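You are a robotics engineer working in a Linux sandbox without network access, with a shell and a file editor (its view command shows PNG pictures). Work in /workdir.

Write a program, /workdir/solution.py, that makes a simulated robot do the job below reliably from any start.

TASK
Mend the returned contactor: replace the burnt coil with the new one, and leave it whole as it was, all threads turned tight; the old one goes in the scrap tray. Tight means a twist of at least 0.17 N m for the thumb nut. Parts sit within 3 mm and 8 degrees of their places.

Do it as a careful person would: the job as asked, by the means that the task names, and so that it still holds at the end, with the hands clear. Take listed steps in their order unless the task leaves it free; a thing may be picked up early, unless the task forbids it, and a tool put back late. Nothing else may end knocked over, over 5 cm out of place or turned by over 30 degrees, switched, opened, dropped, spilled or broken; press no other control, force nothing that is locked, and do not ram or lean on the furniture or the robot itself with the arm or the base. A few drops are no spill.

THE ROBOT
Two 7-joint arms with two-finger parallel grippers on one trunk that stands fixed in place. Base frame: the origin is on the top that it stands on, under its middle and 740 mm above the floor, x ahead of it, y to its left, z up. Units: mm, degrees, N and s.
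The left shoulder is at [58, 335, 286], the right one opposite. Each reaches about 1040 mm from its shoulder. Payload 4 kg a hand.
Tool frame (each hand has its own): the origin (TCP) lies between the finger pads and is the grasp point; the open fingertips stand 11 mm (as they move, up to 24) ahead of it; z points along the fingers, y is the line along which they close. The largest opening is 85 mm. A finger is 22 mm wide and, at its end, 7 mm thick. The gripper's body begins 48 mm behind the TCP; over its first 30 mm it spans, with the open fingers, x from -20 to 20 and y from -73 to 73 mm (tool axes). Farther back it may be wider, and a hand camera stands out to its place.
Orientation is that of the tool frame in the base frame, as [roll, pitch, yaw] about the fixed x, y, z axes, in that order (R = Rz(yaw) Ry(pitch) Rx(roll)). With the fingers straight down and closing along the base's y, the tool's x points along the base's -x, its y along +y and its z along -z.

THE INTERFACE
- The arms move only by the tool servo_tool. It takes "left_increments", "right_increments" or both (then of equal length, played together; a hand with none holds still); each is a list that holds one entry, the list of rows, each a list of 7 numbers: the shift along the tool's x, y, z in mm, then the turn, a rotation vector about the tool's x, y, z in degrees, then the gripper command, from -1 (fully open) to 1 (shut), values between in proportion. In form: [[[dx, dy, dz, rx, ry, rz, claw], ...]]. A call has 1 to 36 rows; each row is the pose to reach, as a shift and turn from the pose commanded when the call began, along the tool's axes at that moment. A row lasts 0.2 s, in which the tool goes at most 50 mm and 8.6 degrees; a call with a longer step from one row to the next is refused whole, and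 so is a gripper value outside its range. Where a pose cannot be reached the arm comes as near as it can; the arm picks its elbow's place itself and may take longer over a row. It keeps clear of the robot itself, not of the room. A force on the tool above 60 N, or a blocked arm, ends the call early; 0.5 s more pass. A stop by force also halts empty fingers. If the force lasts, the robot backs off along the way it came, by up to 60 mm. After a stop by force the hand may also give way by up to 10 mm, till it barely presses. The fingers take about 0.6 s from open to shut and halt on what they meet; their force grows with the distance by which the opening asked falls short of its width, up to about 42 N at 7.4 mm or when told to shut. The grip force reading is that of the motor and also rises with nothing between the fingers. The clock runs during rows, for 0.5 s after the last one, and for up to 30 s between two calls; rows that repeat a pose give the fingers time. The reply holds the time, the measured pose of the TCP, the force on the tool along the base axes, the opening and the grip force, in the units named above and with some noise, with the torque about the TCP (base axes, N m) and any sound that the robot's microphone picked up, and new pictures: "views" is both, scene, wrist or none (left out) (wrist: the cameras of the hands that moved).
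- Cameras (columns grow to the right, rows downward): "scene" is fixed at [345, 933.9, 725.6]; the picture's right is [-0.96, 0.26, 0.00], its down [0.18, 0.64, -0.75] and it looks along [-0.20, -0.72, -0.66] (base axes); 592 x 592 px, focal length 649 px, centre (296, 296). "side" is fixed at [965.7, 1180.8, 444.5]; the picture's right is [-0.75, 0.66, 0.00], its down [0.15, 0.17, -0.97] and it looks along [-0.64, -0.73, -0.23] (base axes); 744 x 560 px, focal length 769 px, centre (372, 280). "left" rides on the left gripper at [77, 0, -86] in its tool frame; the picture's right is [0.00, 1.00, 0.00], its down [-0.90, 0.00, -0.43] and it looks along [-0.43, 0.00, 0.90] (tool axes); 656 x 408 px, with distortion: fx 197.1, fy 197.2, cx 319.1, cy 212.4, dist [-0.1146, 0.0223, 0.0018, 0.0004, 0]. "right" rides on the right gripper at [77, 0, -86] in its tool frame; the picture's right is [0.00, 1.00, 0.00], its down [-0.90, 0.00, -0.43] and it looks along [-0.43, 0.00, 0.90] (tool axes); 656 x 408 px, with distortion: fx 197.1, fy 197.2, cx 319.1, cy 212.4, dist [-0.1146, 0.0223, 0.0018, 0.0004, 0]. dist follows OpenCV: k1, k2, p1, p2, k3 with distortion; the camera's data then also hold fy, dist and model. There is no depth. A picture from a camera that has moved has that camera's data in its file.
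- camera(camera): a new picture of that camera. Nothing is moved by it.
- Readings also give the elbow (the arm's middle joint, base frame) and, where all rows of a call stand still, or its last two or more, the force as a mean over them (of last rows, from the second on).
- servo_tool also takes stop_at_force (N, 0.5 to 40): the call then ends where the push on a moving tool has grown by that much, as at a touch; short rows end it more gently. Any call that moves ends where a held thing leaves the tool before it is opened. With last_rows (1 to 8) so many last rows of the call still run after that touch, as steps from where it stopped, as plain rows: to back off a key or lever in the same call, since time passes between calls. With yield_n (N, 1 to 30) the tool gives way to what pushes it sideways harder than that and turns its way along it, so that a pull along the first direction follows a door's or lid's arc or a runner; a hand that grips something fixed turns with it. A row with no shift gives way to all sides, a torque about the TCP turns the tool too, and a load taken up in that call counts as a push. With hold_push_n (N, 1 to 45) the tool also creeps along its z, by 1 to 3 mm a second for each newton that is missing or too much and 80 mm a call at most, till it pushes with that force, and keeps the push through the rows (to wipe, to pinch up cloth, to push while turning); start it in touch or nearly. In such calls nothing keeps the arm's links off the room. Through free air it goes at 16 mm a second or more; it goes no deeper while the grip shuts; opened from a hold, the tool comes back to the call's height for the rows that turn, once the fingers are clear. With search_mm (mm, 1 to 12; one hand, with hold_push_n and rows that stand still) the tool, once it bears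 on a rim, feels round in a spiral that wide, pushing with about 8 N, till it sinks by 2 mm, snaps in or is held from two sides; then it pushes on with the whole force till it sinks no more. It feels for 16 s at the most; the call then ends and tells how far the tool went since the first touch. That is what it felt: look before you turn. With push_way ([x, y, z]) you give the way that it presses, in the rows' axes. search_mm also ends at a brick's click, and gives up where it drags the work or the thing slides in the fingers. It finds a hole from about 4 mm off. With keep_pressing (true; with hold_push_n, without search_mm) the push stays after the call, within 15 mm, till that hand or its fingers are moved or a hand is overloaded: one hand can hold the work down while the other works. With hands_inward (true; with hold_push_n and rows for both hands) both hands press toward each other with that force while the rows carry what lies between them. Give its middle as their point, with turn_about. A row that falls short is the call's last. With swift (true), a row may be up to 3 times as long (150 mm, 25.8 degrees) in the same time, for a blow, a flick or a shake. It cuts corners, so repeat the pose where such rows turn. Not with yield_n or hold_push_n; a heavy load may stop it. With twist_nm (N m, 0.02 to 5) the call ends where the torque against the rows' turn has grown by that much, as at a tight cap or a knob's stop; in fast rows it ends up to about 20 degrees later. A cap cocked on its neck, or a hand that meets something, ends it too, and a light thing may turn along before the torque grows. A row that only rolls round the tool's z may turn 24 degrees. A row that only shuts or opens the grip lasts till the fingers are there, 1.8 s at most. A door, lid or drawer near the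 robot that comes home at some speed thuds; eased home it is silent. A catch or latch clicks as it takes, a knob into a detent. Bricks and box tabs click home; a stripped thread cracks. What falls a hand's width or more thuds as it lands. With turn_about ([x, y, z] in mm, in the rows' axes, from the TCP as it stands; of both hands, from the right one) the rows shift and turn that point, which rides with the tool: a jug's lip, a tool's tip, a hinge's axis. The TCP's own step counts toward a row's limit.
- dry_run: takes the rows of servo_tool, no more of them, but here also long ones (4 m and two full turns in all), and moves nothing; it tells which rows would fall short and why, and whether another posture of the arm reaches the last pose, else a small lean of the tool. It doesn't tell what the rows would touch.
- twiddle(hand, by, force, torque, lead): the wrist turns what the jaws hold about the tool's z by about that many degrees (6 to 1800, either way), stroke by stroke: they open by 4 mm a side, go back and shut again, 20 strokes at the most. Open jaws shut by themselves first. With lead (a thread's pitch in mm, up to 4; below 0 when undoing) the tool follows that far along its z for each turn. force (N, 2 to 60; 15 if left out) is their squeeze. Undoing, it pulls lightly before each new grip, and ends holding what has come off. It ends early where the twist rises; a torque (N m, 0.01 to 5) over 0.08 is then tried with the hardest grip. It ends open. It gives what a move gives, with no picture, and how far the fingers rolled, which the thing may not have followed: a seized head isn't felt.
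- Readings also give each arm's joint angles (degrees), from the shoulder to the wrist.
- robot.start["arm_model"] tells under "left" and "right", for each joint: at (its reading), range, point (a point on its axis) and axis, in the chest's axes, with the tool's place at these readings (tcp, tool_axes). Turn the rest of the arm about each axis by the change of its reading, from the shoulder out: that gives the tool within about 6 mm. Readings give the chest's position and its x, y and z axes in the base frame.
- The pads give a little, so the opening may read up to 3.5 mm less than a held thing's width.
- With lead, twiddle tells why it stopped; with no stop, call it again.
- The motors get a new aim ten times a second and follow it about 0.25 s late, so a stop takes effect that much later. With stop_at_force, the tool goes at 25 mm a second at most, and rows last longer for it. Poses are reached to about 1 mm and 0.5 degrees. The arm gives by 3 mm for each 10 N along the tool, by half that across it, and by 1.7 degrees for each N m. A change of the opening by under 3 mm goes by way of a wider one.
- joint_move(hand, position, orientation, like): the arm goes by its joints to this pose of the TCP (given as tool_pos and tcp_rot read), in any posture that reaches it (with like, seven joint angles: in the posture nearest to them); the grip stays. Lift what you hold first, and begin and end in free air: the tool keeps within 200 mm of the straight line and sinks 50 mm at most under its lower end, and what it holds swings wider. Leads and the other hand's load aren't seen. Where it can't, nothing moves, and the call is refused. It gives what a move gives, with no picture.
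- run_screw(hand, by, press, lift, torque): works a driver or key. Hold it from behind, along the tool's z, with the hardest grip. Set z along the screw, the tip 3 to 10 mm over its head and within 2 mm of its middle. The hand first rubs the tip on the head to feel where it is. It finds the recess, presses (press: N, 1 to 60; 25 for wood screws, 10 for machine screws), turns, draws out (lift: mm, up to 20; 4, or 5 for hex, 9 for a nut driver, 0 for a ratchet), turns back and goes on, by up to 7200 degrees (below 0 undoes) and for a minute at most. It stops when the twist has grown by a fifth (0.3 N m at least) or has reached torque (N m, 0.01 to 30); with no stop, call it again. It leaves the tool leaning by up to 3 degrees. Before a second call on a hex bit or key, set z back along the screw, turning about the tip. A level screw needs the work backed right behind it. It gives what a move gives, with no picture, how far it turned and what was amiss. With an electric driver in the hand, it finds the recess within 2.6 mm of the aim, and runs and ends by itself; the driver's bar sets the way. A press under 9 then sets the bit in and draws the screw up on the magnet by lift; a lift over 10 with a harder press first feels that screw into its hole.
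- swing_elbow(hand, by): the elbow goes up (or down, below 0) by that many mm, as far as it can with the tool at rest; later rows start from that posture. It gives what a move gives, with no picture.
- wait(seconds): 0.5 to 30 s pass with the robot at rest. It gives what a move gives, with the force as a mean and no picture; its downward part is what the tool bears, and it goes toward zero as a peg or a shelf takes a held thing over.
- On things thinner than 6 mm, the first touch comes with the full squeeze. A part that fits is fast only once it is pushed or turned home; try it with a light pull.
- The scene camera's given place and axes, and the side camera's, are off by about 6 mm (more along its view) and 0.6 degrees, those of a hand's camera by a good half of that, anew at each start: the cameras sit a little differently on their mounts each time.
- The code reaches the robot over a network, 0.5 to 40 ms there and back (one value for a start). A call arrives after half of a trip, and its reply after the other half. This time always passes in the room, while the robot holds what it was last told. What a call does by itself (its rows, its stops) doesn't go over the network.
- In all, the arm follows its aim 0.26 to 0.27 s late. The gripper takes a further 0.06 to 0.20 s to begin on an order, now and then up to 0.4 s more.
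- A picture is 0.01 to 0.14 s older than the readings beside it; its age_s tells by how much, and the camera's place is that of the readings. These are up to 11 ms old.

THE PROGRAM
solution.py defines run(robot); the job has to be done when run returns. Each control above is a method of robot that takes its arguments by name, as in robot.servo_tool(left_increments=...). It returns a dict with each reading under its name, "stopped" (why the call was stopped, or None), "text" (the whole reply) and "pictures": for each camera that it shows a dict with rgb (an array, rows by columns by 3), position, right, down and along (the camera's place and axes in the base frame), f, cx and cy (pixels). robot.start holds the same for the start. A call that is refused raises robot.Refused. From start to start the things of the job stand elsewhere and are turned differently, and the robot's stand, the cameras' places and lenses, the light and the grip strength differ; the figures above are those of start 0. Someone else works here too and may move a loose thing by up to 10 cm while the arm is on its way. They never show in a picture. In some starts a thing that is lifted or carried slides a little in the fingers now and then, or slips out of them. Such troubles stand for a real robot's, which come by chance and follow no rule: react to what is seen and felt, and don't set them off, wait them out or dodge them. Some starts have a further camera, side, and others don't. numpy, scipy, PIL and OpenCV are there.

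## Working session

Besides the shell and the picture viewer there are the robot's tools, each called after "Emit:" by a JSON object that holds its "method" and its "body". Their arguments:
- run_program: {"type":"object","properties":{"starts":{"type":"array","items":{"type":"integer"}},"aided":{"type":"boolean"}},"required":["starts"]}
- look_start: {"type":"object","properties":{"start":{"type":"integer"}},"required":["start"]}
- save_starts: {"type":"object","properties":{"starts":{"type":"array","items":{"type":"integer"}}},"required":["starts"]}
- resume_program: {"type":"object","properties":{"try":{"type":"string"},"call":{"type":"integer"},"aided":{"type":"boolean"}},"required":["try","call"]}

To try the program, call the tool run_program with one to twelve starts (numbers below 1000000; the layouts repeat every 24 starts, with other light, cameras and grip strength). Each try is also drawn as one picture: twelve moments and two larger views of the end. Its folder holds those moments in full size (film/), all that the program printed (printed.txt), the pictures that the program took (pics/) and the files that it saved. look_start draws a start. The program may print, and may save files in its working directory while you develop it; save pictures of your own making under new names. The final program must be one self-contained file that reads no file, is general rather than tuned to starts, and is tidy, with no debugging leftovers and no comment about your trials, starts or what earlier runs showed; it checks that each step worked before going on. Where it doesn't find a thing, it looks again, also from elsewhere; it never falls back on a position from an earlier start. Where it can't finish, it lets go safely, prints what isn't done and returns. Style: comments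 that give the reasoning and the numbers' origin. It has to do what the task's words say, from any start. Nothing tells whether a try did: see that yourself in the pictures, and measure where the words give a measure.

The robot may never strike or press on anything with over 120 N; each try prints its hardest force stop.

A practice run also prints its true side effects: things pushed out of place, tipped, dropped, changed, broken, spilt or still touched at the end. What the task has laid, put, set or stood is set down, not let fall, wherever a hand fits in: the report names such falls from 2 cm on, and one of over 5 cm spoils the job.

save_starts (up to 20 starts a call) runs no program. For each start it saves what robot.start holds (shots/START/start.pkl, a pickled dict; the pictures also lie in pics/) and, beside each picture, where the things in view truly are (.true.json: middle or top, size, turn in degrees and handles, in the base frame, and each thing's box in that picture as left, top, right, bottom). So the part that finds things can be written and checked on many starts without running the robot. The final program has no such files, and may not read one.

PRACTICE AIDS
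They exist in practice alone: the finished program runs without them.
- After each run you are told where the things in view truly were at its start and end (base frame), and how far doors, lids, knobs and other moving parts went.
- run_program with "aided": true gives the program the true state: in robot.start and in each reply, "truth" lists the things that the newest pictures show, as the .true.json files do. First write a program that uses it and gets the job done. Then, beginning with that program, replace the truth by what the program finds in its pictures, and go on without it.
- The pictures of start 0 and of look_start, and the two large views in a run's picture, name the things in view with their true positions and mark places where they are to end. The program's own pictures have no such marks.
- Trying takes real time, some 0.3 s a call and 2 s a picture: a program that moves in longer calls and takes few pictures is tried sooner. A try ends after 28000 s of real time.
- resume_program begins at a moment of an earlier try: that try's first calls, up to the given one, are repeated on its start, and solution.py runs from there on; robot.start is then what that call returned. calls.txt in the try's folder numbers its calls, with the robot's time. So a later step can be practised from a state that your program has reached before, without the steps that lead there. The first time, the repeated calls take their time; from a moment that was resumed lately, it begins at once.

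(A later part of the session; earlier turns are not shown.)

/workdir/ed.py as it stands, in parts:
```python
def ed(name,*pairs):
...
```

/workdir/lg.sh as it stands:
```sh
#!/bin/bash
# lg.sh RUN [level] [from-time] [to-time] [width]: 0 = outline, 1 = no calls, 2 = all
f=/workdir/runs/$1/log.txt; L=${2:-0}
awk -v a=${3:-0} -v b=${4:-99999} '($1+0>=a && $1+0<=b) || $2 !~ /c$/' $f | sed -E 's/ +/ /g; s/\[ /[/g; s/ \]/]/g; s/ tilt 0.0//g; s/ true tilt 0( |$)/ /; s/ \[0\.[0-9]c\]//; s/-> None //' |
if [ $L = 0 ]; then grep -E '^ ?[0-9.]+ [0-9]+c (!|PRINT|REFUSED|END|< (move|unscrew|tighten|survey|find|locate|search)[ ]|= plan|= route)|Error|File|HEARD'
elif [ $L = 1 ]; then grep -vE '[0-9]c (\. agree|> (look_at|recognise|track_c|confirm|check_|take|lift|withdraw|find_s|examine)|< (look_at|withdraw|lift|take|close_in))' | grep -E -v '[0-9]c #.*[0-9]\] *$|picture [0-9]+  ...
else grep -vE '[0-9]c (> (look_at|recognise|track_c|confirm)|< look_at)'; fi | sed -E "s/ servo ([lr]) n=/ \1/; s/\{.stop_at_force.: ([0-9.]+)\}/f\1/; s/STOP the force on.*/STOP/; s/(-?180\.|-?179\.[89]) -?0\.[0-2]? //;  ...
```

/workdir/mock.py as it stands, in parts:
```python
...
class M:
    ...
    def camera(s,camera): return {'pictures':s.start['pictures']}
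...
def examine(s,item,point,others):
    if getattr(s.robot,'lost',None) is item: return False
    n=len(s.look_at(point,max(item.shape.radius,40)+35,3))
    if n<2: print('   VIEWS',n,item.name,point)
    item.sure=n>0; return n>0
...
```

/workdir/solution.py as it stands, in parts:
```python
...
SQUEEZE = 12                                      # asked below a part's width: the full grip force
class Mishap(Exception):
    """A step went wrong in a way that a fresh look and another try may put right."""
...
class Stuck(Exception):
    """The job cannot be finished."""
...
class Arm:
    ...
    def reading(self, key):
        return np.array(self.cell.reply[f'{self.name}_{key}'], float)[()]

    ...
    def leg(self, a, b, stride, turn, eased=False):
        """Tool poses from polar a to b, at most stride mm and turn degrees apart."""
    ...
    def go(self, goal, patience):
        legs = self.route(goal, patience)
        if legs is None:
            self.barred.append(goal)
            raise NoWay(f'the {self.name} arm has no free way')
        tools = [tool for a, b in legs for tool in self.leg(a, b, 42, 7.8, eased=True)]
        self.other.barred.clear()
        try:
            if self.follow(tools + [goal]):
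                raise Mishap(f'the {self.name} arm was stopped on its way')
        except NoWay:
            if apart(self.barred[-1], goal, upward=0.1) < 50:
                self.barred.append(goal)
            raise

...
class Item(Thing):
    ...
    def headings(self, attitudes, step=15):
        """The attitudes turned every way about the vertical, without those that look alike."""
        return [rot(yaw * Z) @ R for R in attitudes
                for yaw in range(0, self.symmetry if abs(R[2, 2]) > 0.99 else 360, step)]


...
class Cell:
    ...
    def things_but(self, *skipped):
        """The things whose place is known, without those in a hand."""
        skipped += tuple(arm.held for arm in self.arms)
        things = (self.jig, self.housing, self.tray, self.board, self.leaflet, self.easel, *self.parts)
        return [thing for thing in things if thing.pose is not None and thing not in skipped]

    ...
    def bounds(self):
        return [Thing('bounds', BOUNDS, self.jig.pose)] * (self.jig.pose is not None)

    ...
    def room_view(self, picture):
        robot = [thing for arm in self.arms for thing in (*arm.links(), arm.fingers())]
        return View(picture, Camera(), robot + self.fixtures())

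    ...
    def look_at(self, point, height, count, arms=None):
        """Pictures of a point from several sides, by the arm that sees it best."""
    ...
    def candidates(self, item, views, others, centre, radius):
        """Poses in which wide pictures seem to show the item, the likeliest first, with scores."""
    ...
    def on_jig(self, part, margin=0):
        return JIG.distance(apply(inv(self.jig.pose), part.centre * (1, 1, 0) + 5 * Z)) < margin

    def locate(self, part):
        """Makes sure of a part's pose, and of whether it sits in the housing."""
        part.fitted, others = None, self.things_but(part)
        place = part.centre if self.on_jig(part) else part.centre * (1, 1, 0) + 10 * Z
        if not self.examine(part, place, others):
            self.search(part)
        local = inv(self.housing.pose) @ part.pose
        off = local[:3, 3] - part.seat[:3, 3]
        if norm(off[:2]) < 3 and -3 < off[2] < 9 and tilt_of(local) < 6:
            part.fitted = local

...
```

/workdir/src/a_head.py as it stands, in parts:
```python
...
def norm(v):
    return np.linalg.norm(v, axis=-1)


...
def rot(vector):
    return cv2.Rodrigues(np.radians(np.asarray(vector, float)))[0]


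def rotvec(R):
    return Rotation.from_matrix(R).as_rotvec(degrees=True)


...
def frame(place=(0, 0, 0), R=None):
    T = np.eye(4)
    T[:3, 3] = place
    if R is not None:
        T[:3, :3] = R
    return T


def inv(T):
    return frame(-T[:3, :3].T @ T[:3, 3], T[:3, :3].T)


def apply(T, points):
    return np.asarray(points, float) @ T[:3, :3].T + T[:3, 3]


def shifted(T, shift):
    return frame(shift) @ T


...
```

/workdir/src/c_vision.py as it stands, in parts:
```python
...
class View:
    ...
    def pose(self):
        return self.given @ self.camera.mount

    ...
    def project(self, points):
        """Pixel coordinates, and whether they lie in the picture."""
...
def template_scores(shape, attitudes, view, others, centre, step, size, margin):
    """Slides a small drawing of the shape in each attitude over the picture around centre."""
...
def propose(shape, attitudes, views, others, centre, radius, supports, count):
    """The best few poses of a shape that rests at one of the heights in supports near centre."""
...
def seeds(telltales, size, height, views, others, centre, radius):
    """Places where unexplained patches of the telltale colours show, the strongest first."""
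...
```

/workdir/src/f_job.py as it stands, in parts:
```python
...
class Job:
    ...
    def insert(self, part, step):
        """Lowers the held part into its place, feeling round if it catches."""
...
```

```bash
cd /workdir && sed -n 341,740p src/f_job.py
```

```text
        arm.travel(backed(part.pose @ grasp.pose, above))
        self.measure(part, arm)
        tool = part.pose @ grasp.pose
        arm.slide(backed(tool, above), 5)
        if arm.slide(tool, 5, force=5) and norm(arm.pose[:3, 3] - tool[:3, 3]) > 3:
            # A falling part may have knocked others about.
            for doubtful in self.cell.neighbours(part):
                doubtful.sure = False
            if part.fitted is None:
                arm.barred.append(tool)
            raise Mishap(f'the fingers met something beside the {part.name}')
        if self.measure(part, arm) > 3:
            raise Mishap(f'the {part.name} has shifted')
        if norm((part.pose @ grasp.pose - arm.pose)[:3, 3]) > 1:
            arm.slide(part.pose @ grasp.pose, 1, force=5)

    def take(self, part, grasp):
        """Shuts the fingers on the part, which that centres between them."""
        arm = grasp.arm
        miss = (inv(arm.pose) @ part.pose @ grasp.pose)[:3, 3] * (1, 0, 1)
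        # The pads give, so the opening may read up to 3.5 mm under the part's width.
        if not -6 < arm.set_fingers(grasp.width - SQUEEZE) - grasp.width < 2.5:
            arm.set_fingers(grasp.opening)
            part.sure = False
            raise Mishap(f'the fingers did not close on the {part.name}')
        arm.held, arm.hold, self.grasp = part, shifted(inv(grasp.pose), miss), grasp

    def pick(self, part, grasp):
        arm = grasp.arm
        self.close_in(part, grasp)
        self.take(part, grasp)
        self.lift(arm)

    def lift(self, arm):
        """Straight up: out of the housing and over its studs, or off the bench."""
        part, cell = arm.held, self.cell
        low = apply(part.pose, part.shape.hull)[:, 2].min()
        inside = HOUSING.distance(apply(inv(cell.housing.pose), part.centre * (1, 1, 0) + 15 * Z)) < 15
        clear = max(130, low + 10) if inside else low + LIFT
        goal = shifted(arm.aim, (clear - low) * Z)
        part.fitted = None
        if inside:
            arm.slide(shifted(arm.aim, min(part.entry + 3, clear - low) * Z), 3)
        arm.slide(goal, 10)
        # A part that has slid in the fingers hangs too low to be carried off.
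        seen = self.check_hold(arm, arm.look())
        sag = clear - apply(part.pose, part.shape.hull)[:, 2].min() if seen else SLIDE
        if sag > 3:
            arm.slide(shifted(arm.aim, sag * Z), 5)

    def check_hold(self, arm, view):
        """Measures how the part sits in the fingers, as it may have slid. Says whether that could be seen."""
        part, tool, others = arm.held, arm.pose, self.cell.things_but()
        view = copy.copy(view)
        view.near = [thing for thing in view.near if thing.name != 'held']

        def refined(slide, turn, spread):
            part.pose = shifted(turned(tool @ arm.hold, turn * tool[:3, 1], tool[:3, 3]), -slide * Z)
            fit(part, [view], others, spread)
            return self.cell.quality(part, [view], others) - abs(turn) / 600, part.pose

        results = [refined(slide, 0, PINCHED) for slide in (0, 5)]
        if max(score for score, _ in results) < part.enough + 0.05:
            results += [refined(slide, turn, SWUNG) for slide in range(0, SLIDE, 7) for turn in (0, -15, 15, -30, 30)]
        score, pose = max(results, key=lambda result: result[0])
        if score > 0.8 * SEEN:
            arm.hold = inv(tool) @ pose
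        part.pose = tool @ arm.hold
        return score > 0.8 * SEEN

    def release(self, arm):
        part, arm.held = arm.held, None
        arm.set_fingers(self.grasp.opening)
        return part

    def set_down(self, part, step, in_tray):
        cell, arm = self.cell, step.grasp.arm
        goal, tray = step.goal, cell.tray.pose
        arm.travel(shifted(goal @ inv(arm.hold), LIFT * Z))
        view = arm.look()
        leeway = 6 if self.check_hold(arm, view) else SLIDE + 10
        if in_tray:
            cell.confirm(cell.tray, [view])
            goal = cell.tray.pose @ inv(tray) @ goal
        tool = goal @ inv(arm.hold)
        arm.slide(shifted(tool, (arm.aim[2, 3] - tool[2, 3]) * Z), 5)
        touched = arm.slide(shifted(tool, (leeway - 1) * Z), 5, force=4) or arm.slide(shifted(tool, -leeway * Z), 1, force=3)
        if not touched or arm.pose[2, 3] - tool[2, 3] > leeway:
            arm.slide(shifted(arm.aim, 35 * Z), 10)
            self.planner.bad_spots.append(goal[:3, 3])
            cell.tray.sure &= not in_tray
            raise Mishap(f'the place for the {part.name} is not clear')
        self.release(arm)
        place = apply(part.fallen(part.pose), part.shape.centre) * (1, 1, 0) + 4 * in_tray * Z
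        part.pose = resting(part, part.settled(part.pose[:3, :3]), place)
        arm.slide(backed(arm.aim, APPROACH), 15)
        with contextlib.suppress(Mishap):
            cell.confirm(part, [arm.look()])

    def insert(self, part, step):
        """Lowers the held part into its place, feeling round if it catches."""
        cell, arm = self.cell, step.grasp.arm
        turn = frame(R=(inv(cell.housing.pose) @ step.goal)[:3, :3])

        def tool_at(rise):
            return shifted(cell.housing.pose @ part.seat @ turn @ inv(arm.hold), rise * Z)

        # A part is tight on the stud only after turning; till then it rests on the thread's start.
        home, clear = THREAD * (part.shape is NUT), 132 - part.seat[2, 3]
        # From straight above, the held part hides much of the housing.
        views = [arm.look()] if arm.try_travel(tool_at(clear + 5) @ frame(-50 * X)) else []
        arm.travel(tool_at(clear))
        views.append(arm.look())
        if not self.check_hold(arm, views[-1]) or tilt_of(arm.hold @ self.grasp.pose) > 6:
            raise Mishap(f'the {part.name} has shifted in the fingers')
        cell.track_contactor(views)
        arm.slide(tool_at(clear), 5)
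        rise = part.entry + 3
        try:
            if arm.slide(tool_at(rise), 5, force=5):
                raise Mishap(f'the {part.name} met something above its place')
            views.append(arm.look())
            self.check_hold(arm, views[-1])
            cell.track_contactor(views)
            arm.slide(tool_at(rise), 1)
            for width in (1.5, 1.5, 2.5, 2.5, 0):
                arm.slide(tool_at(home - 3), 1.2, force=3)
                if part.pose[2, 3] - part.seat[2, 3] < home + 2:
                    break
                if not width:
                    raise Mishap(f'the {part.name} does not go in')
                self.feel_in(arm, width)
        except Mishap:
            if arm.held:
                arm.slide(shifted(arm.aim, (clear + part.seat[2, 3] - part.pose[2, 3]) * Z), 5)
            raise
        self.release(arm)
        part.fitted = shifted(part.seat @ turn, home * Z)
        cell.place_housing(cell.housing.pose)
        arm.slide(shifted(arm.aim, (165 - arm.aim[2, 3]) * Z), 12)
        self.check_seat(part, arm)

    @staticmethod
    def feel_in(arm, width):
        """Circles out and back under a push too light to drag the jig, which slides at 8 N."""
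        radii = width * np.minimum(np.linspace(0.3, 1.1, 30), np.linspace(5, 0, 30))
        arm.send([[*(rot(50 * k * Z) @ X * r)[:2], 0, 0, 0, 0.5 * r * np.sin(0.6 * k), arm.opening]
                  for k, r in enumerate(radii)], hold_push_n=3)

    def check_seat(self, part, arm):
        cell, view = self.cell, arm.look()
        cell.track_contactor([view])
        seat, others, scores = part.pose, cell.things_but(part), []
        # One picture fixes a pose only loosely, so it counts as askew only if that fits clearly better.
        for spread, reaches in (((0.7, 0.7, 0.7, 0.7, 0.7, 2), (3, 2, 2)), ((2, 2, 2, 3, 3, 3), (6, 4, 3, 2, 2))):
            part.pose = seat
            fit(part, [view], others, spread, reaches)
            scores.append(cell.quality(part, [view], others))
        off, part.pose = inv(seat) @ part.pose, seat
        if max(scores) < SEEN or scores[1] > scores[0] + 0.08 and (norm(off[:3, 3]) > 3 or tilt_of(off) > 6):
            part.sure = False
            cell.locate(part)
            turns = [angle_between(part.pose[:3, 0], seat[:3, :3] @ rot(turn * Z) @ X) for turn in range(0, 360, part.symmetry)]
            if part.fitted is None or norm((part.pose - seat)[:3, 3]) > 2.5 or part.shape is not NUT and min(turns) > 6:
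                raise Mishap(f'the {part.name} does not sit right')
            part.pose, part.fitted = seat, inv(cell.housing.pose) @ seat

    def nudge(self, part):
        """Slides a part out of a tight spot, with less force than would drag the jig."""
        nudge = self.planner.nudge(part)
        if not nudge:
            return
        arm, tool, shift, on_top = nudge
        arm.set_fingers(0)
        arm.travel(backed(tool, APPROACH))
        self.measure(part, arm)
        part.sure = False
        if not on_top:
            if not arm.slide(tool, 4, force=4):
                arm.slide(shifted(tool, shift), 3, force=5)
        elif arm.slide(shifted(tool, 4 * Z), 4, force=3) or arm.slide(shifted(tool, -8 * Z), 1, force=3):
            arm.slide(shifted(arm.aim, shift), 3, hold_push_n=4, push_way=(-arm.aim[2, :3]).tolist())
        arm.slide(shifted(backed(arm.aim, 12), -2 * unit(shift)), 4)

    def next_step(self, part, where, holder=None):
        held = self.grasp._replace(pose=inv(holder.hold)) if holder else None
        step = self.planner.plan(part, where, held)
        if not step:
            if not holder and part.fitted is None:
                self.nudge(part)
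            # What was barred may have come free, and the part may not lie as was thought.
            self.planner.bad_spots.clear()
            for arm in self.cell.arms:
                arm.barred.clear()
            part.sure = bool(holder)
            raise Mishap(f'there is no way to move the {part.name}')
        return step

    def move(self, part, where):
        """Takes a part 'aside', into the 'tray' or to its 'seat', by as many steps as that needs."""
        cell = self.cell
        for _ in range(8):
            arm = next((arm for arm in cell.arms if arm.held), None)
            if where == 'tray' and not cell.tray.sure:
                self.find(cell.tray)
            if not arm and not part.sure:
                cell.locate(part)
            for other in cell.neighbours(part)[1:]:
                if not arm and not other.sure:
                    cell.locate(other)
            if where == 'aside' and not arm and not cell.on_jig(part, 15) and part.centre[2] < 55:
                return
            if arm and where == 'seat':    # it would not go in, so it is gripped anew
                self.set_down(part, self.next_step(part, 'aside', arm), False)
                continue
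            step = self.next_step(part, where, arm)
            if not arm:
                self.pick(part, step.grasp)
            if step.last and where == 'seat':
                return self.insert(part, step)
            self.set_down(part, step, step.last and where == 'tray')
            if step.last and where == 'tray':
                if not part.sure:
                    cell.locate(part)
                if (np.abs(apply(inv(cell.tray.pose), part.centre)) < (68, 53, 32)).all():
                    return
        raise Mishap(f'the {part.name} could not be brought to its place')

    def find(self, item):
        cell = self.cell
        if item.pose is None or not cell.examine(item, item.centre, cell.things_but(item)):
            item.pose = None
            cell.search(item)

    # -- the thumb nuts -------------------------------------------------------------

    def nut_grasp(self, nut):
        """The grasp in the middle of the longest stroke that the arm has room for, and that stroke."""
        arm, width = self.cell.worker, width_across(NUT, Y)
        grasps = np.array([frame(nut.grip, down(heading)) for heading in range(0, 360, 6)])
        tools = nut.pose @ grasps
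        _, _, roll, room = arm.posture(tools)
        gap = arm.clearance(tools, width + 10, self.planner.obstacles(nut, True))
        free = (room > 0) & (np.abs(roll) < 155) & (gap > 2)
        run = max((list(run) for ok, run in itertools.groupby(np.argsort(roll), free.__getitem__) if ok),
                  key=len, default=[])
        if not run:
            raise Mishap('there is no room to turn a thumb nut')
        while len(run) > 37:    # 216 degrees, there and back, fit into one call
            run.pop(0 if abs(roll[run[0]]) > abs(roll[run[-1]]) else -1)
        # Only the robot itself makes a run short, and there the servo knows best how far it can go.
        return Grasp(arm, grasps[run[len(run) // 2]], width, width + 14, 0), max(72.0, 12.0 * ((len(run) - 1) // 2))

    def start_turning(self, nut, way):
        """Puts the open fingers round the nut, rolled back for a stroke. Returns the grasp and the stroke."""
        grasp, angle = self.nut_grasp(nut)
        self.close_in(nut, grasp)
        back, ahead = (grasp.arm.room_to_roll(side * way * angle / 2) for side in (-1, 1))
        if way * (ahead - back) < 20:
            raise Mishap('there is no room to turn a thumb nut')
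        grasp.arm.roll(back)
        return grasp._replace(pose=grasp.pose @ frame(R=rot(back * Z))), abs(ahead - back)

    def stroke(self, nut, arm, angle, stride=24, **options):
        """Grips the nut, turns it by the angle (clockwise above zero), lets go and turns back."""
        shut, wide = width_across(NUT, Y) - 6, width_across(NUT, Y) + 10
        turns = np.linspace(0, angle, int(np.ceil(abs(angle) / stride)) + 1)
        raised = nut.fitted[2, 3] - nut.seat[2, 3]
        sink = raised - np.clip(raised - turns / 360, 0, THREAD)
        rows = [[0, 0, z, 0, 0, turn, shut] for z, turn in zip(sink, turns)]
        rows.append(rows[-1])
        back = np.linspace(angle, 0, int(np.ceil(abs(angle) / 24)) + 1)
        rows += [[0, 0, sink[-1], 0, 0, turn, wide] for turn in back]
        stopped = arm.send(rows, **options)
        if not stopped:
            nut.fitted = shifted(nut.fitted, -sink[-1] * Z)
            nut.pose = self.cell.housing.pose @ nut.fitted
        return stopped

    def unscrew(self, nut):
        cell = self.cell
        if not nut.sure:
            cell.locate(nut)
        if nut.fitted is None:
            return
        grasp, angle = self.start_turning(nut, -1)
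        arm = grasp.arm
        left = 360 * (THREAD - (nut.fitted[2, 3] - nut.seat[2, 3]) + 0.5)
        for _ in range(8):
            while left > 1:
                if self.stroke(nut, arm, -min(angle, left)):
                    raise Mishap('the hand was stopped while undoing a thumb nut')
                left -= min(angle, left)
            # A light pull tells whether it is off its thread; a harder one would lift the housing.
            tool = arm.aim
            self.take(nut, grasp)
            if not arm.slide(shifted(tool, 5 * Z), 0.5, force=3):
                return self.lift(arm)
            arm.slide(tool, 1)
            self.release(arm)
            left = 360
        raise Stuck('a thumb nut does not come off')

    def tighten(self, nut):
        cell = self.cell
        if not nut.sure:
            cell.locate(nut)
        if nut.fitted is None:
            self.move(nut, 'seat')
        grasp, angle = self.start_turning(nut, 1)
        arm = grasp.arm
        rest = np.mean([cell.call('wait', seconds=0.5)[f'{arm.name}_ft_torque'][2] for _ in range(4)])
        turned_by = firm = 0
        while turned_by < 360 * (THREAD + 4):
            # The stop acts 0.25 s late, so the last turn is taken slowly.
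            fast = nut.fitted[2, 3] - nut.seat[2, 3] > 0.6 + angle / 360
            stroke = angle if fast else min(168, max(angle - 30, angle / 2))    # leaves room to draw it up
            start = arm.aim
            turned_by += stroke
            if not self.stroke(nut, arm, stroke, 24 if fast else 7, twist_nm=0.2 if fast else 0.12):
                continue
            firm += self.draw_up(arm, start, angle, rest, FIRM - firm)
            if firm == FIRM:
                break
            arm.set_fingers(grasp.opening)
            self.roll_to(arm, start)
        if firm < 2:
            raise Mishap('a thumb nut does not get tight')
        arm.set_fingers(grasp.opening)
        arm.slide(shifted(arm.aim, 40 * Z), 12)
        nut.fitted = frame(nut.seat[:3, 3], nut.fitted[:3, :3])
        self.check_seat(nut, arm)

    def draw_up(self, arm, start, angle, rest, wanted):
        """Turns on in small steps with the hardest grip. Returns how many of them took a twist of TIGHT.

        The pads slip round the nut at about twice that, so it cannot be overdone."""
        arm.set_fingers(0)
        left, firm = angle - (rotvec(start[:3, :3].T @ arm.aim[:3, :3])[2] + 30) % 360 + 30, 0
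        for _ in range(int(min(left, 60) / 3)):
            if firm < wanted:
                arm.send([[0, 0, 0, 0, 0, 3, 0]])
                firm += int(arm.reading('ft_torque')[2] - rest > TIGHT)
        return firm

    @staticmethod
    def roll_to(arm, tool):
        """Turns back to the start of a stroke, the way it came."""
        turn = (rotvec(tool[:3, :3].T @ arm.aim[:3, :3])[2] + 30) % 360 - 30
        arm.send([[0, 0, 0, 0, 0, -t, arm.opening] for t in np.linspace(0, turn, 12)])
        arm.slide(tool, 1)

    # -- all of it --------------------------------------------------------------------

    def tasks(self):
        cell = self.cell
        tasks = [('find the contactor', cell.survey), ('find the new coil', self.find, cell.new_coil)]
        for nut in cell.nuts:
            tasks += [('undo a thumb nut', self.unscrew, nut), ('lay the nut aside', self.move, nut, 'aside')]
        tasks += [('lift off the head', self.move, cell.head, 'aside'),
                  ('lift out the armature', self.move, cell.armature, 'aside'),
                  ('put the burnt coil in the scrap tray', self.move, cell.burnt_coil, 'tray')]
        tasks += [(f'fit the {part.name}', self.move, part, 'seat') for part in (cell.new_coil, cell.armature, cell.head)]
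        return tasks + [('put on and tighten a thumb nut', self.tighten, nut) for nut in cell.nuts]

    def let_go(self):
        """Sets down whatever is still held, and raises the hands."""
        cell = self.cell
        for arm in cell.arms:
            with contextlib.suppress(Mishap, Stuck):
                if arm.held:
                    self.set_down(arm.held, self.next_step(arm.held, 'aside', arm), False)
            with contextlib.suppress(Mishap):
                if arm.held:
                    arm.slide(shifted(arm.aim, -arm.aim[2, 3] * Z), 3, force=3)
                    self.release(arm)
        self.withdraw()
        for arm in cell.arms:
            with contextlib.suppress(Mishap):
                if arm.aim[2, 3] < 220:
                    arm.travel(shifted(arm.aim, (240 - arm.aim[2, 3]) * Z))


def run(robot):
    job = Job(robot)
    tasks = job.tasks()
    try:
        while tasks:
            job.persist(*tasks[0][1:], tries=12)
            tasks.pop(0)
        print('The contactor is mended.')
    except (Stuck, robot.Refused) as reason:
        print(f'Stopped: {reason}. Not done: ' + '; '.join(task[0] for task in tasks) + '.')
    job.let_go()
```

```bash
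cd /workdir && cp -r src src_bak5 && cat ed.py t24.py off.py && cat src/x_drop.py && sed -n 1,216p src/z_dev.py
```

```text
def ed(name,*pairs):
    p=f'/workdir/src/{name}.py'; s=open(p).read()
    for a,b in zip(pairs[::2],pairs[1::2]):
        if '…' in a:
            i0,i1=a.split('…'); assert s.count(i0)==1,(s.count(i0),i0); i=s.index(i0); j=s.index(i1,i+len(i0)); s=s[:i]+b+s[j:]
        else:
            assert s.count(a)==1,(s.count(a),a); s=s.replace(a,b)
    open(p,'w').write(s)
from off import *
import resource, time
run='036_start26'
cell,V=kviews(run,[45,46,47]); p=cell.burnt_coil; p.fitted=None
t=time.time()
try: print(cell.recognise(p,V,np.array([60.5,-175.6,145.4]),35,cell.things_but(p))[1])
except MemoryError as e: print('MemoryError',e)
print(time.time()-t, resource.getrusage(resource.RUSAGE_SELF).ru_maxrss/1e3,'MB')
import sys,glob,pickle,time
for f in ('a_head','b_models','c_vision','d_arm','e_cell','f_job'): exec(compile(open(f'/workdir/src/{f}.py').read(),f'/workdir/src/{f}.py','exec'))
from montage import *
import ana
np.set_printoptions(precision=1,suppress=True,linewidth=170)
class Fake:
    class Refused(Exception): pass
    def __init__(s,start): s.start=start
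if __name__=='__main__':
    st=ana.start(6); print(st.keys()); print(st['arm_model']['left'])
    c=Cell(Fake(st))
    for p in c.parts: print(p.name,len(p.attitudes),[np.round(R[2],2).tolist() for R in p.attitudes], len(resting_attitudes(p.shape)))
    for a in c.arms:
        print(a.shoulder,a.polar(a.aim),a.posture(a.aim[None]),a.reading('joint angles'),a.reading('elbow'),a.joint_points()[3])
def kload(run,i):
    s=pickle.load(open(glob.glob(f'/workdir/runs/{run}/keep')[0]+f'/{i:03d}.pkl','rb')); s['pic']['rgb']=cv2.imdecode(s['pic']['rgb'],1); return s
def kcount(run): return len(glob.glob(f'/workdir/runs/{run}/keep/*.pkl'))
def kcell(run,i,cell=None):
    """A cell in the state in which picture i was taken, and that view."""
    s=kload(run,i)
    if cell is None:
        ks=[kload(run,k) for k in range(4)]; cell=Cell(Fake({**ks[0]['reply'],'pictures':{k['cam']:k['pic'] for k in ks[::-1] if 'poses' not in k}}))
    cell.reply.update(s['reply'])
    if 'poses' in s:
        for t,(n,p) in zip((cell.jig,cell.housing,cell.tray,cell.board,cell.leaflet,*cell.parts),s['poses']): t.pose=p
        for p,f in zip(cell.parts,s['fitted']): p.fitted=f
        if cell.leaflet.pose is not None: cell.easel.pose=cell.leaflet.pose@frame(R=LEAFLET_LEAN.T)
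        for a in cell.arms:
            a.camera.mount,a.camera.stiffness=s['mounts'][a.name]; a.held=None; a.aim=a.pose; a.opening=float(a.reading('grip_width'))
            if a.name in s['held']: a.held,a.hold=cell.parts[s['held'][a.name][0]],s['held'][a.name][1]
    if s['cam'] in('left','right'):
        a=cell.arms[s['cam']=='right']
        cell.robot.camera=lambda camera: {'pictures':{camera:s['pic']}}
        v=a.look(); v.tool=a.pose
    else: v=cell.room_view(s['pic'])
    v.rgb=s['pic']['rgb']; v.truth=s['truth']; v.tag=s['tag']; v.idx=i
    return cell,v
def kviews(run,I):
    cell=None; V=[]
    for i in I:
        cell,v=kcell(run,i,cell); V.append(v)
    return cell,V
def overlay(v,things,others=(),size=500,centre=None,half=None):
    c=things[0].centre if centre is None else centre
    uv=v.project(c)[0]; h=half or things[0].shape.radius/v.pixel(c)*1.15; k=size/(2*h)
    M=np.array([[k,0,size/2-k*uv[0]],[0,k,size/2-k*uv[1]]])
    im=cv2.warpAffine(v.rgb,M,(size,size),flags=cv2.INTER_CUBIC); im=(255*(im/255.)**.75).astype('u1')
    for th in things:
        p,a,f,px,cl=match_edges(v,th,[t for t in (*things,*others) if t is not th],2)
        for q,r,c_ in zip(v.project(p)[0],f/px,cl):
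            q=M[:,:2]@q+M[:,2]; cv2.circle(im,(int(q[0]*16),int(q[1]*16)),24,(0,255,0) if abs(r)<.8 and c_>.4 else (255,0,255),-1,cv2.LINE_AA,4)
    return Image.fromarray(im)
def show(run,I,cols=3,w=520,crop=None):
    ims=[]
    for i in I:
        im=Image.fromarray(kload(run,i)['pic']['rgb'])
        if crop: im=im.crop(crop)
        elif im.size!=(656,408):
            c=Image.new('RGB',(656,408)); im.thumbnail((656,408)); c.paste(im); im=c
        ims.append(im)
    montage(ims,'/workdir/pics/m.png',cols,w,[f"{i} {kload(run,i)['tag']}" for i in I])
def diff(a,b):
    D=inv(b)@a; return np.r_[D[:3,3],rotvec(D[:3,:3])]
_send = Arm.send
_D = dict(left=int(DEV.get('drops', 3)), rng=None)
def _dsend(self, rows, **options):
    if _D['rng'] is None:
        _D['rng'] = np.random.default_rng(int(abs(np.asarray(self.cell.robot.start['pictures']['scene']['rgb'], float).sum())) + int(DEV.get('seed', 0)))
    rng = _D['rng']
    only = DEV.get('only')
    if (self.held and not options and _D['left'] and norm(np.array(rows[-1][:3], float)) > 15 and (not only or self.held.name.split()[-1] in only.split(','))
            and rng.random() < float(DEV.get('p', 0.08))):
        _D['left'] -= 1
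        k = int(rng.integers(1, min(len(rows), 28) + 1))
        rows = [list(r) for r in rows[:k + 1]]
        shut = rows[-1][6]
        rows[-1][6] = min(85, shut + SQUEEZE + 12)
        rows += [rows[-1]] * 3 + [rows[-1][:6] + [shut]] * 3
        _log('PRINT FORCED DROP', self.held.name, 'from', (self.aim @ frame(rows[-1][:3]))[:3, 3])
    return _send(self, rows, **options)
Arm.send = _dsend
import os, time, pickle, traceback, functools
np.set_printoptions(precision=1, suppress=True, linewidth=200)
_LOG = open('log.txt', 'w', buffering=1)
os.makedirs('keep', exist_ok=True)
_S = dict(depth=0, n=0, pic=0, t=0.0, truth={}, cell=None, stack=[])
_NAMES = {'new coil': 'new coil', 'burnt coil': 'burnt coil', 'armature': 'sprung armature', 'head': 'contact head',
          'thumb nut': 'thumb nut', 'housing': 'magnet housing', 'jig': 'repair jig', 'board': 'spare coil kit board',
          'scrap tray': 'scrap tray', 'leaflet': 'coil change leaflet'}


def _log(*a):
    print(f"{_S['t']:6.1f} {time.process_time():5.0f}c " + '  ' * _S['depth'] + ' '.join(str(x) for x in a), file=_LOG)


def _p(T):
    if T is None:
        return 'None'
    return f'{T[:3, 3]} yaw {bearing(T[:3, 0]):.1f} tilt {tilt_of(T):.1f}'


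def _err(th):
    if th.pose is None:
        return f'{th.name}: unknown'
    ts = _S['truth'].get(_NAMES.get(th.name), [])
    o = f'{th.name}: c={th.centre} yaw {bearing(th.pose[:3, 0]):.1f} tilt {tilt_of(th.pose):.1f}'
    if ts:
        c = th.centre.copy()
        if 'coil' in th.name:
            c = apply(th.pose, th.shape.centre * (1, 1, 0) + 16.5 * Z)
        t = min(ts, key=lambda t: norm(c - t['centre']))
        o += f" | err {c - t['centre']} dyaw {wrap(bearing(th.pose[:3, 0]) - t['yaw']):.1f} true tilt {t['tilt']}"
    return o


def _short(a):
    if isinstance(a, Thing):
        return a.name
    if isinstance(a, Arm):
        return a.name
    if isinstance(a, Step):
        return f'Step({_short(a.grasp)} -> {_p(a.goal)} last={a.last})'
    if isinstance(a, Nudge):
        return f'Nudge({a.arm.name} at {a.tool[:3, 3]} z={a.tool[:3, 2]} x={a.tool[:3, 0]} by {a.shift} top={a.on_top})'
    if isinstance(a, Grasp):
        return f'Grasp({a.arm.name} at {a.pose[:3, 3]} y={a.pose[:3, 1]} z={a.pose[:3, 2]} w={a.width:.1f} o={a.opening:.0f})'
    if isinstance(a, np.ndarray):
        return _p(a) if a.shape == (4, 4) else str(a) if a.size < 7 else f'arr{a.shape}'
    if isinstance(a, (list, tuple)):
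        if a and isinstance(a[0], View):
            return 'views' + str([getattr(v, 'idx', '-') for v in a])
        return '[' + ', '.join(_short(x) for x in a) + ']' if len(a) < 4 else f'list{len(a)}'
    if isinstance(a, View):
        return f"view{getattr(a, 'idx', '-')}"
    if isinstance(a, (float, np.floating)):
        return f'{a:.2f}'
    return str(a)[:60]


def _trace(cls, name, quiet=False):
    f = getattr(cls, name)

    @functools.wraps(f)
    def g(self, *a, **k):
        head = f"{name}({', '.join(_short(x) for x in a)})"
        if not quiet:
            _log('>', head)
            _S['depth'] += 1
        _S['stack'].append(name + ':' + (a[0].name if a and isinstance(a[0], Thing) else ''))
        c0 = time.process_time()
        try:
            r = f(self, *a, **k)
        except Exception as e:
            _S['depth'] -= not quiet
            _S['stack'].pop()
            _log('!', name, type(e).__name__, e)
            raise
        _S['depth'] -= not quiet
        _S['stack'].pop()
        th = [x for x in a if isinstance(x, Thing)]
        cell = _S['cell']
        extra = ''
        if name in ('track_contactor', 'survey'):
            extra = _err(cell.housing)
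        elif name == 'check_hold':
            extra = _err(a[0].held) + f' hold {a[0].hold[:3, 3]} {rotvec(_S["job"].grasp.pose[:3, :3] @ a[0].hold[:3, :3])}'
        elif name == 'find_surroundings':
            for t in (cell.leaflet, cell.tray, cell.board, cell.new_coil):
                _log('   ', _err(t))
        elif th and name not in ('quality', 'candidates', 'recognise'):
            extra = _err(th[0])
        if name == 'candidates':
            r_ = ' '.join(f'{s:.2f}@{p[:2, 3]}/{bearing(p[:3, 0]):.0f}' for s, p in r)
        elif name == 'route':
            r_ = None if r is None else f'{len(r)} legs'
        else:
            r_ = _short(r)
        if name == 'route' and r is not None and time.process_time() - c0 < 1:
            return r
        _log('<' if not quiet else '=', head if quiet else name, '->', r_, extra, f'[{time.process_time() - c0:.1f}c]')
        return r
    setattr(cls, name, g)


for _n in ('survey', 'find_surroundings', 'look_at', 'recognise', 'examine', 'search', 'locate', 'confirm', 'track_contactor'):
    _trace(Cell, _n)
_trace(Cell, 'candidates', True)
_trace(Arm, 'route', True)
_trace(Planner, 'plan', True)
_trace(Planner, 'nudge', True)
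for _n in ('withdraw', 'close_in', 'take', 'lift', 'check_hold', 'set_down', 'insert', 'check_seat', 'move', 'find', 'unscrew',
           'tighten', 'draw_up', 'let_go', 'nudge'):
    _trace(Job, _n)
_agreement = agreement


def agreement(thing, views, others):
    r = _agreement(thing, views, others)
    _log(f'. agree {thing.name} e={r[0]:.2f} c={r[1]:.2f} q={r[0] + r[1] / 2:.2f} at {_p(thing.pose)}')
    return r


_view_init = View.__init__


def _vi(self, picture, *a, **k):
    _view_init(self, picture, *a, **k)
    self.idx = picture.get('idx', '-')


View.__init__ = _vi


def _keep(reply, state):
    if 'truth' in reply:
        seen = {}
        for t in reply['truth']:
            if 'centre' in t:
                seen.setdefault(t['name'], []).append(t)
        _S['truth'].update(seen)
    for name, pic in (reply.get('pictures') or {}).items():
        pic['idx'] = _S['pic']
        cell = _S['cell']
        d = dict(tag='/'.join(_S['stack'][-2:]), cam=name, pic={**pic, 'rgb': cv2.imencode('.png', np.asarray(pic['rgb']))[1]},
                 truth=reply.get('truth'), reply={k: v for k, v in state.items() if k not in ('pictures', 'truth', 'text')})
        if cell:
            d['poses'] = [(t.name, t.pose) for t in (cell.jig, cell.housing, cell.tray, cell.board, cell.leaflet, *cell.parts)]
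            d['fitted'] = [p.fitted for p in cell.parts]
            d['mounts'] = {a.name: (a.camera.mount, a.camera.stiffness) for a in cell.arms}
            d['held'] = {a.name: (cell.parts.index(a.held), a.hold) for a in cell.arms if a.held}
        pickle.dump(d, open(f"keep/{_S['pic']:03d}.pkl", 'wb'))
        _S['pic'] += 1


class _Proxy:
    def __init__(self, robot):
        self._r, self.start, self.Refused = robot, robot.start, robot.Refused
        self._state = dict(robot.start)
        _keep(robot.start, self._state)

    def __getattr__(self, name):
        def call(**k):
            _S['n'] += 1
            if _S['t'] > float(DEV.get('limit', 1500)):
                raise SystemError('dev time limit')
            try:
                r = getattr(self._r, name)(**k)
            except Exception as e:
                _log('REFUSED', name, e, str(k)[:600])
                raise
            self._state.update(r)
            _S['t'] = r.get('t', _S['t'])
            if name == 'camera':
                _log(f"#{_S['n']} picture {_S['pic']} {k['camera']}")
            else:
                hand = k.get('hand') or (_S['cell'].worker.name if name == 'wait' and _S['cell'].worker else None) or ('left' if 'left_increments' in k else 'right')
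                rows = k.get(hand + '_increments', [[]])[0]
                opt = {a: b for a, b in k.items() if 'increments' not in a and a != 'hand'}
                s = self._state
                _log(f"#{_S['n']} {name[:5]} {hand[0]} n={len(rows)} {np.array(rows[-1][:6]) if rows else ''} {opt or ''} ->",
                     np.array(s[hand + '_tool_pos']), np.array(s[hand + '_tcp_rot']), 'F', np.array(s[hand + '_ft_force']),
                     'T', s[hand + '_ft_torque'][2], 'w', s[hand + '_grip_width'], s[hand + '_grip_force'],
                     'q', np.array(s[hand + '_joint angles']).round().astype(int)[[2, 3, 5, 6]], 'el%.0f' % _S['cell'].arms[hand == 'right'].posture(frame(s[hand + '_tool_pos'], Rotation.from_euler('xyz', s[hand + '_tcp_rot'], degrees=True).as_matrix())[None])[0][0].__sub__(s[hand + '_elbow']).__pow__(2).sum() ** .5,
                     ('STOP ' + r['stopped'][:50]) if r.get('stopped') else '', 'SHORT' if any('out of reach' in a for a in r) else '',
                     ('HEARD ' + str(r['heard'])) if r.get('heard') else '')
            _keep(r, self._state)
            return r
        return call


_job_init, _tasks, _run = Job.__init__, Job.tasks, run


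def _ji(self, robot):
    _job_init(self, robot)
    _S['cell'], _S['job'] = self.cell, self


Job.__init__ = _ji
Job.tasks = lambda self: _tasks(self)[:int(DEV.get('tasks', 99))]
if 'extra' in DEV:
    exec(open('/workdir/src/' + DEV['extra']).read())


def print(*a, file=None, _print=print):
    _print(*a, file=file)
    if file is None:
        _log('PRINT', *a)


def run(robot):
    try:
        _run(_Proxy(robot))
    except Exception:
        _log(traceback.format_exc())
        print(traceback.format_exc()[-400:])
    _log('END')
```

```bash
cd /workdir && cat > e3.py <<'EOF'
from ed import ed
ed('c_vision',
'''    drops = np.array([-((shape.hull - shape.centre) @ R[2]).min() for R in attitudes])…    poses = []
''',
'''    drops = np.round([-((shape.hull - shape.centre) @ R[2]).min() for R in attitudes], 1)
    ground = np.array(list(itertools.product(centre[0] + ticks, centre[1] + ticks, supports)))
    centre = ground.mean(0) + drops.mean() * Z
    margin = min(22, int(np.abs([ground + drop * Z - centre for drop in (drops.min(), drops.max())]).max() / step) + 2)
    tables = [(view.eye, *template_scores(shape, attitudes, view, others, centre, step, size, margin))
              for view in views if view.project(centre)[1]]
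    best, places = np.zeros(len(attitudes)), np.zeros((len(attitudes), 3))
    for drop in set(drops):    # attitudes that put the centre at the same height are looked up together
        some = np.flatnonzero(drops == drop)
        total = np.zeros((len(ground), len(some)), np.float32)
        for eye, scores, across in tables:
            rays, toward = ground + drop * Z - eye, centre - eye
            on_grid = (rays * (toward @ toward / (rays @ toward))[:, None] - toward) @ across.T
            cell = np.clip(np.rint(on_grid / step).astype(int) + margin, 0, 2 * margin)
            total += scores[..., some][cell[:, 1], cell[:, 0]]
        best[some], places[some] = total.max(0), ground[total.argmax(0)] + drop * Z
''',
'''    for a in np.argsort(-total.max(0)):…def seeds''',
'''    for a in np.argsort(-best):
        R = attitudes[a]
        if len(poses) < count and all(norm(rotvec(R.T @ pose[:3, :3])) > 25 for pose in poses):
            poses.append(frame(places[a] - R @ shape.centre, R))
    return poses, best.max() / size ** 2


''')
ed('d_arm',
'''            # Empty fingers close to the opening asked…        if short:
''',
'''            part, pose = self.held, self.pose @ self.hold
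            # Empty fingers close to the opening asked, which is well under the part's width.
            if self.reading('grip_width') < self.opening + SQUEEZE / 3:
                # The call ends where the part left the hand, so that is where to look for it.
                part.pose, part.sure, self.held = shifted(part.pose, (pose - part.pose)[:3, 3] * (1, 1, 0)), False, None
                raise Mishap(f'the {part.name} slipped out of the fingers')
            part.pose = pose
''',
'''        tools = [tool for a, b in legs for tool in self.leg(a, b, 42, 7.8, eased=True)]
''',
'''        stride = 24 if self.held else 42    # a part that slips at speed is flung far
        tools = [tool for a, b in legs for tool in self.leg(a, b, stride, 7.8, eased=True)]
''')
ed('e_cell',
'''    def candidates(self, item, views, others, centre, radius):…    def on_jig''',
'''    def candidates(self, item, views, others, centre, radius, wanted=lambda place: True):
        """Poses in which wide pictures seem to show the item, the likeliest first, with scores."""
        shape, found = item.shape, []
        height = 90 if item.name == 'contactor' and self.head.fitted is not None else 15
        size = min(shape.radius, 45 if height > 15 else 90)
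        places = seeds(item.telltales, size, height, views, others, centre, radius)
        for seed in [place for place in places if self.on_bench(place) and wanted(place)][:8]:
            poses, score = propose(shape, item.headings(item.attitudes, 20), views, others, seed,
                                   max(25, 0.6 * shape.radius), [0], 1)
            found.append((score, poses[0]))
        return sorted(found, key=lambda candidate: -candidate[0])

    def search(self, item, others=None):
        """Finds an item: where it was last seen, then in widening circles round that place."""
        others = self.things_but(item) if others is None else others
        origin = (self.housing if item.pose is None else item).centre * (1, 1, 0)
        rings = [(0, 0)] + [(d, turn) for d in (240, 450, 700) for turn in (180, 0, 270, 60, 120, 225, 315)]
        examined = np.zeros((0, 2))

        def fresh(point):
            """A place gets a second chance, as other sides may be open to view by then."""
            return (norm(examined - point[:2]) < 40).sum() < 2

        for distance, turn in rings:
            place = origin + self.jig.pose[:3, :3] @ rot(turn * Z) @ (distance * X)
            views = self.look_at(place, 220, 2) if self.on_bench(place) else []
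            if distance == 0:
                views.append(self.room_view(self.robot.camera(camera='scene')['pictures']['scene']))
            found = self.candidates(item, views, others, place, 400, fresh) if views else []
            points = [apply(pose, item.shape.centre) for score, pose in found[:3] if score > 0.25 * max(found[0][0], 1)]
            if isinstance(item, Part) and distance == 0 and norm(origin - self.housing.centre * (1, 1, 0)) < 200:
                points.insert(min(1, len(points)), self.housing.centre + 10 * Z)    # it may have fallen back in
            for point in points:
                if fresh(point):
                    examined = np.vstack([examined, point[:2]])
                    if self.examine(item, point, others):
                        return
        raise Stuck(f'the {item.name} is nowhere to be seen')

    def on_bench(self, point):
        """Whether a point is worth a look: the jig stands near the bench's front edge, inside the bounds."""
        if self.jig.pose is None:
            return True
        local = apply(inv(self.jig.pose), point)
        return -750 < local[0] < 1050 and -330 < local[1] < 500

''',
'''        place = part.centre if self.on_jig(part) else part.centre * (1, 1, 0) + 10 * Z
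''',
'''        # It may last have been seen in the air.
        place = np.minimum(part.centre, (np.inf, np.inf, part.seat[2, 3] + 25 if self.on_jig(part) else 10))
''')
EOF
python3 e3.py && python3 t24.py; ./lg.sh 036_start32 0 2>&1 | tail -70 | cut -c1-220
```

```text
0.21487820542154507
3.7791225910186768 236.456 MB
 66.1 19c < survey housing: c=[139.9 174.7 62.] yaw -90.0 | err [-0.1 -0.3 0.] dyaw -0.0 [17.8c]
 97.6 21c < find new coil: c=[181. 346.6 13.8] yaw -172.3 tilt 3.1 | err [-0.9 0.5 -2.2] dyaw 0.7 [2.3c]
 203.4 22c < unscrew thumb nut: c=[139.7 140.2 138.5] yaw -90.2 | err [-0.3 0.2 -0.5] dyaw 7.8
 203.4 22c = plan(thumb nut, aside, Grasp(right at [-0.1 0.2 27.5] y=[0.9 -0.5 0.] z=[0. -0. -1.] w=24.7 o=39)) -> Step(Grasp(right at [-0.1 0.2 27.5] y=[0.9 -0.5 0.] z=[0. -0. -1.] w=24.7 o
 217.5 22c < move thumb nut: c=[180.8 34.3 8.5] yaw -89.7 | err [-0.2 -0.7 -0.5] dyaw 8.3
 323.2 23c < unscrew thumb nut: c=[140.4 207.9 138.3] yaw -90.0 tilt 0.2 | err [-0.6 -0.1 -0.7] dyaw 93.0
 323.2 23c = plan(thumb nut, aside, Grasp(right at [-0.5 -0.1 29.6] y=[0.3 -1. -0.] z=[-0. -0. -1.] w=24.7 o=39)) -> Step(Grasp(right at [-0.5 -0.1 29.6] y=[0.3 -1. -0.] z=[-0. -0. -1.] w=24
 339.7 23c < move thumb nut: c=[-0.2 154.1 8.5] yaw -59.7 | err [-0.2 -0.9 -0.5] dyaw 93.3
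 339.7 24c = plan(head, aside, None) -> Step(Grasp(right at [0. 0. 36.] y=[0. 1. 0.] z=[0. 0. -1.] w=56.2 o=78) -> [300.7 -164.2 0.] yaw -149.8 last=True) head: c=[140.1 174.5 79.1] yaw -90.
 373.2 25c < move head: c=[300.4 -164.8 23.1] yaw -149.9 | err [-0.6 -0.8 0.1] dyaw 0.1 [1.6c]
 373.2 25c = plan(armature, aside, None) -> Step(Grasp(right at [0. 0. 40.] y=[0. 1. 0.] z=[0. 0. -1.] w=45.6 o=68) -> [182. -45.5 0.] yaw -89.5 last=True) armature: c=[139.9 174. 70.1] yaw 
 402.9 26c < move armature: c=[181.9 -45.5 21.1] yaw -89.6 | err [-0.1 -0.5 0.1] dyaw 0.4 [1.1c]
 418.7 26c < find scrap tray: c=[93.9 -188. 15.] yaw 83.1 | err [-0.1 0. 0.] dyaw -179.9
 418.7 27c = plan(burnt coil, tray, None) -> Step(Grasp(right at [0. -1.5 33.] y=[0. 1. 0.] z=[0. 0. -1.] w=45.0 o=67) -> [92. -194.2 11.3] yaw -120.1 tilt 24.0 last=True) burnt coil: c=[138
 455.2 28c ! confirm Mishap the burnt coil is not where it was
 481.6 39c < locate burnt coil: c=[98.6 -183.2 19.5] yaw -121.1 | err [0.6 -0.2 -0.5] dyaw -0.1 [11.6c]
 481.6 39c < move burnt coil: c=[98.6 -183.2 19.5] yaw -121.1 | err [0.6 -0.2 -0.5] dyaw -0.1 [13.2c]
 481.6 40c = plan(new coil, seat, None) -> Step(Grasp(right at [0. -1.5 33.] y=[0. 1. 0.] z=[0. 0. -1.] w=45.0 o=67) -> [140.3 174.7 25.] yaw -89.9 last=True) new coil: c=[181. 346.6 13.8] y
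 539.4 42c < move new coil: c=[138.9 173.6 40.5] yaw -89.5 | err [-0.1 -0.4 -0.5] dyaw -0.5 [2.3c]
 539.4 42c = plan(armature, seat, None) -> Step(Grasp(right at [0. 0. 40.] y=[0. 1. 0.] z=[0. 0. -1.] w=45.6 o=68) -> [140.4 173.6 49.] yaw -89.5 last=True) armature: c=[181.9 -45.5 21.1] ya
 551.5 42c PRINT FORCED DROP armature from [176.1 11.1 178.3]
 555.4 42c #225 r14 [56.2 -5.7 -83.4 -0.1 -0. -0.1] -> [175.8 11.4 179.3] [90.] F [-0.7 0.5 0.6] T -0.01 w 34.1 0.0 q [5 113 50 21] el3 HEARD thud
 555.4 42c ! insert Mishap a part slipped out of the fingers
 555.4 42c ! move Mishap a part slipped out of the fingers
 555.4 42c PRINT Trying again: a part slipped out of the fingers.
 606.8 48c < search armature: c=[75.8 -76.3 20.] yaw 102.9 tilt 143.6 | err [-0.2 -0.3 1.] dyaw 179.9 true tilt 144 [2.6c]
 606.8 48c < locate armature: c=[75.8 -76.3 20.] yaw 102.9 tilt 143.6 | err [-0.2 -0.3 1.] dyaw 179.9 true tilt 144 [5.9c]
 606.8 51c = plan(armature, seat, None) -> Step(Grasp(left at [-12.6 0. 19.4] y=[-0. -1. -0.] z=[0.8 0. 0.6] w=45.6 o=68) -> [324.7 573.6 25.7] yaw 28.7 tilt 90.0 last=False) armature: c=[75
 636.0 51c ! close_in Mishap the fingers met something beside the armature
 636.0 51c ! move Mishap the fingers met something beside the armature
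 636.0 51c PRINT Trying again: the fingers met something beside the armature.
 676.9 52c < locate armature: c=[76. -76.3 19.7] yaw 103.1 tilt 141.2 | err [-0. -0.3 0.7] dyaw -179.9 true tilt 144 [1.3c]
 692.5 53c < locate burnt coil: c=[98.2 -183.1 18.2] yaw -121.7 tilt 2.1 | err [0.2 -0.1 -1.8] dyaw -0.7 [1.0c]
 692.5 55c = plan(armature, seat, None) -> Step(Grasp(left at [-13. 0. 20.] y=[-0. -1. -0.] z=[0.8 0. 0.6] w=45.6 o=68) -> [324.7 573.6 25.7] yaw 28.7 tilt 90.0 last=False) armature: c=[76. 
 744.1 59c = plan(armature, seat, None) -> Step(Grasp(left at [-9.6 0. 35.1] y=[0. 1. 0.] z=[0.9 0. -0.5] w=45.6 o=68) -> [239.6 398. 5.3] yaw -119.3 tilt 12.0 last=False) armature: c=[335.3
 779.5 59c ! confirm Mishap the armature is not where it was
 799.0 61c < locate armature: c=[235.4 389.9 21.1] yaw -119.6 | err [-0.6 -0.1 0.1] dyaw -179.6 [1.7c]
 799.0 61c = plan(armature, seat, None) -> Step(Grasp(right at [0. 0. 40.] y=[0. 1. 0.] z=[-0.1 0. -1.] w=45.6 o=68) -> [140.4 173.6 49.] yaw -89.5 last=True) armature: c=[235.4 389.9 21.1] 
 836.4 63c < move armature: c=[140.3 174.5 70.1] yaw -89.7 | err [0.3 -0.5 0.1] dyaw -179.7 [12.1c]
 836.4 63c = plan(head, seat, None) -> Step(Grasp(right at [0. 0. 36.] y=[0. 1. 0.] z=[0. 0. -1.] w=56.2 o=78) -> [140.3 174.5 56.] yaw -89.7 last=True) head: c=[300.4 -164.8 23.1] yaw -149.
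 873.7 65c < move head: c=[140.1 174. 79.1] yaw -90.0 | err [0.1 0. 0.1] dyaw -0.0 [2.3c]
 873.7 66c = plan(thumb nut, seat, None) -> Step(Grasp(right at [0. 0. 27.5] y=[1. -0. 0.] z=[0. 0. -1.] w=24.7 o=47) -> [140. 140. 102.] yaw -90.0 last=True) thumb nut: c=[180.8 34.3 8.5] y
 891.1 66c PRINT FORCED DROP thumb nut from [123.5 140.8 160.8]
 893.7 66c ! insert Mishap a part slipped out of the fingers
 893.7 66c ! move Mishap a part slipped out of the fingers
 893.7 66c ! tighten Mishap a part slipped out of the fingers
 893.7 66c PRINT Trying again: a part slipped out of the fingers.
 942.2 71c < search thumb nut: c=[-24.8 110.7 8.6] yaw -165.0 tilt 180.0 | err [0.2 -0.3 -0.4] dyaw -83.0 true tilt 180 [1.5c]
 942.2 71c < locate thumb nut: c=[-24.8 110.7 8.6] yaw -165.0 tilt 180.0 | err [0.2 -0.3 -0.4] dyaw -83.0 true tilt 180 [5.0c]
 942.2 74c = plan(thumb nut, seat, None) -> Step(Grasp(right at [-7. 0. -8.7] y=[0. 1. 0.] z=[0.5 -0. 0.9] w=24.7 o=47) -> [191.3 -49.3 15.6] yaw -29.0 tilt 102.0 last=False) thumb nut: c=[-
 966.7 74c PRINT FORCED DROP thumb nut from [197.6 -53. 230.4]
 971.5 74c #419 r20 [-15.8 72.5 -35.8 12. -0.3 68.5] -> [198.1 -53.3 230.3] [-179.4 48. -28.8] F [-0.4 -0.3 0.8] T 0.0 w 12.4 0.0 q [35 116 87 -22] el77 HEARD thud
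 971.5 74c ! set_down Mishap a part slipped out of the fingers
 971.5 74c ! move Mishap a part slipped out of the fingers
 971.5 74c ! tighten Mishap a part slipped out of the fingers
 971.5 74c PRINT Trying again: a part slipped out of the fingers.
1494.4 122c ! search Stuck the thumb nut is nowhere to be seen
1494.4 122c ! locate Stuck the thumb nut is nowhere to be seen
1494.4 122c ! tighten Stuck the thumb nut is nowhere to be seen
1494.4 122c PRINT Stopped: the thumb nut is nowhere to be seen. Not done: put on and tighten a thumb nut; put on and tighten a thumb nut.
1504.7 122c END
```

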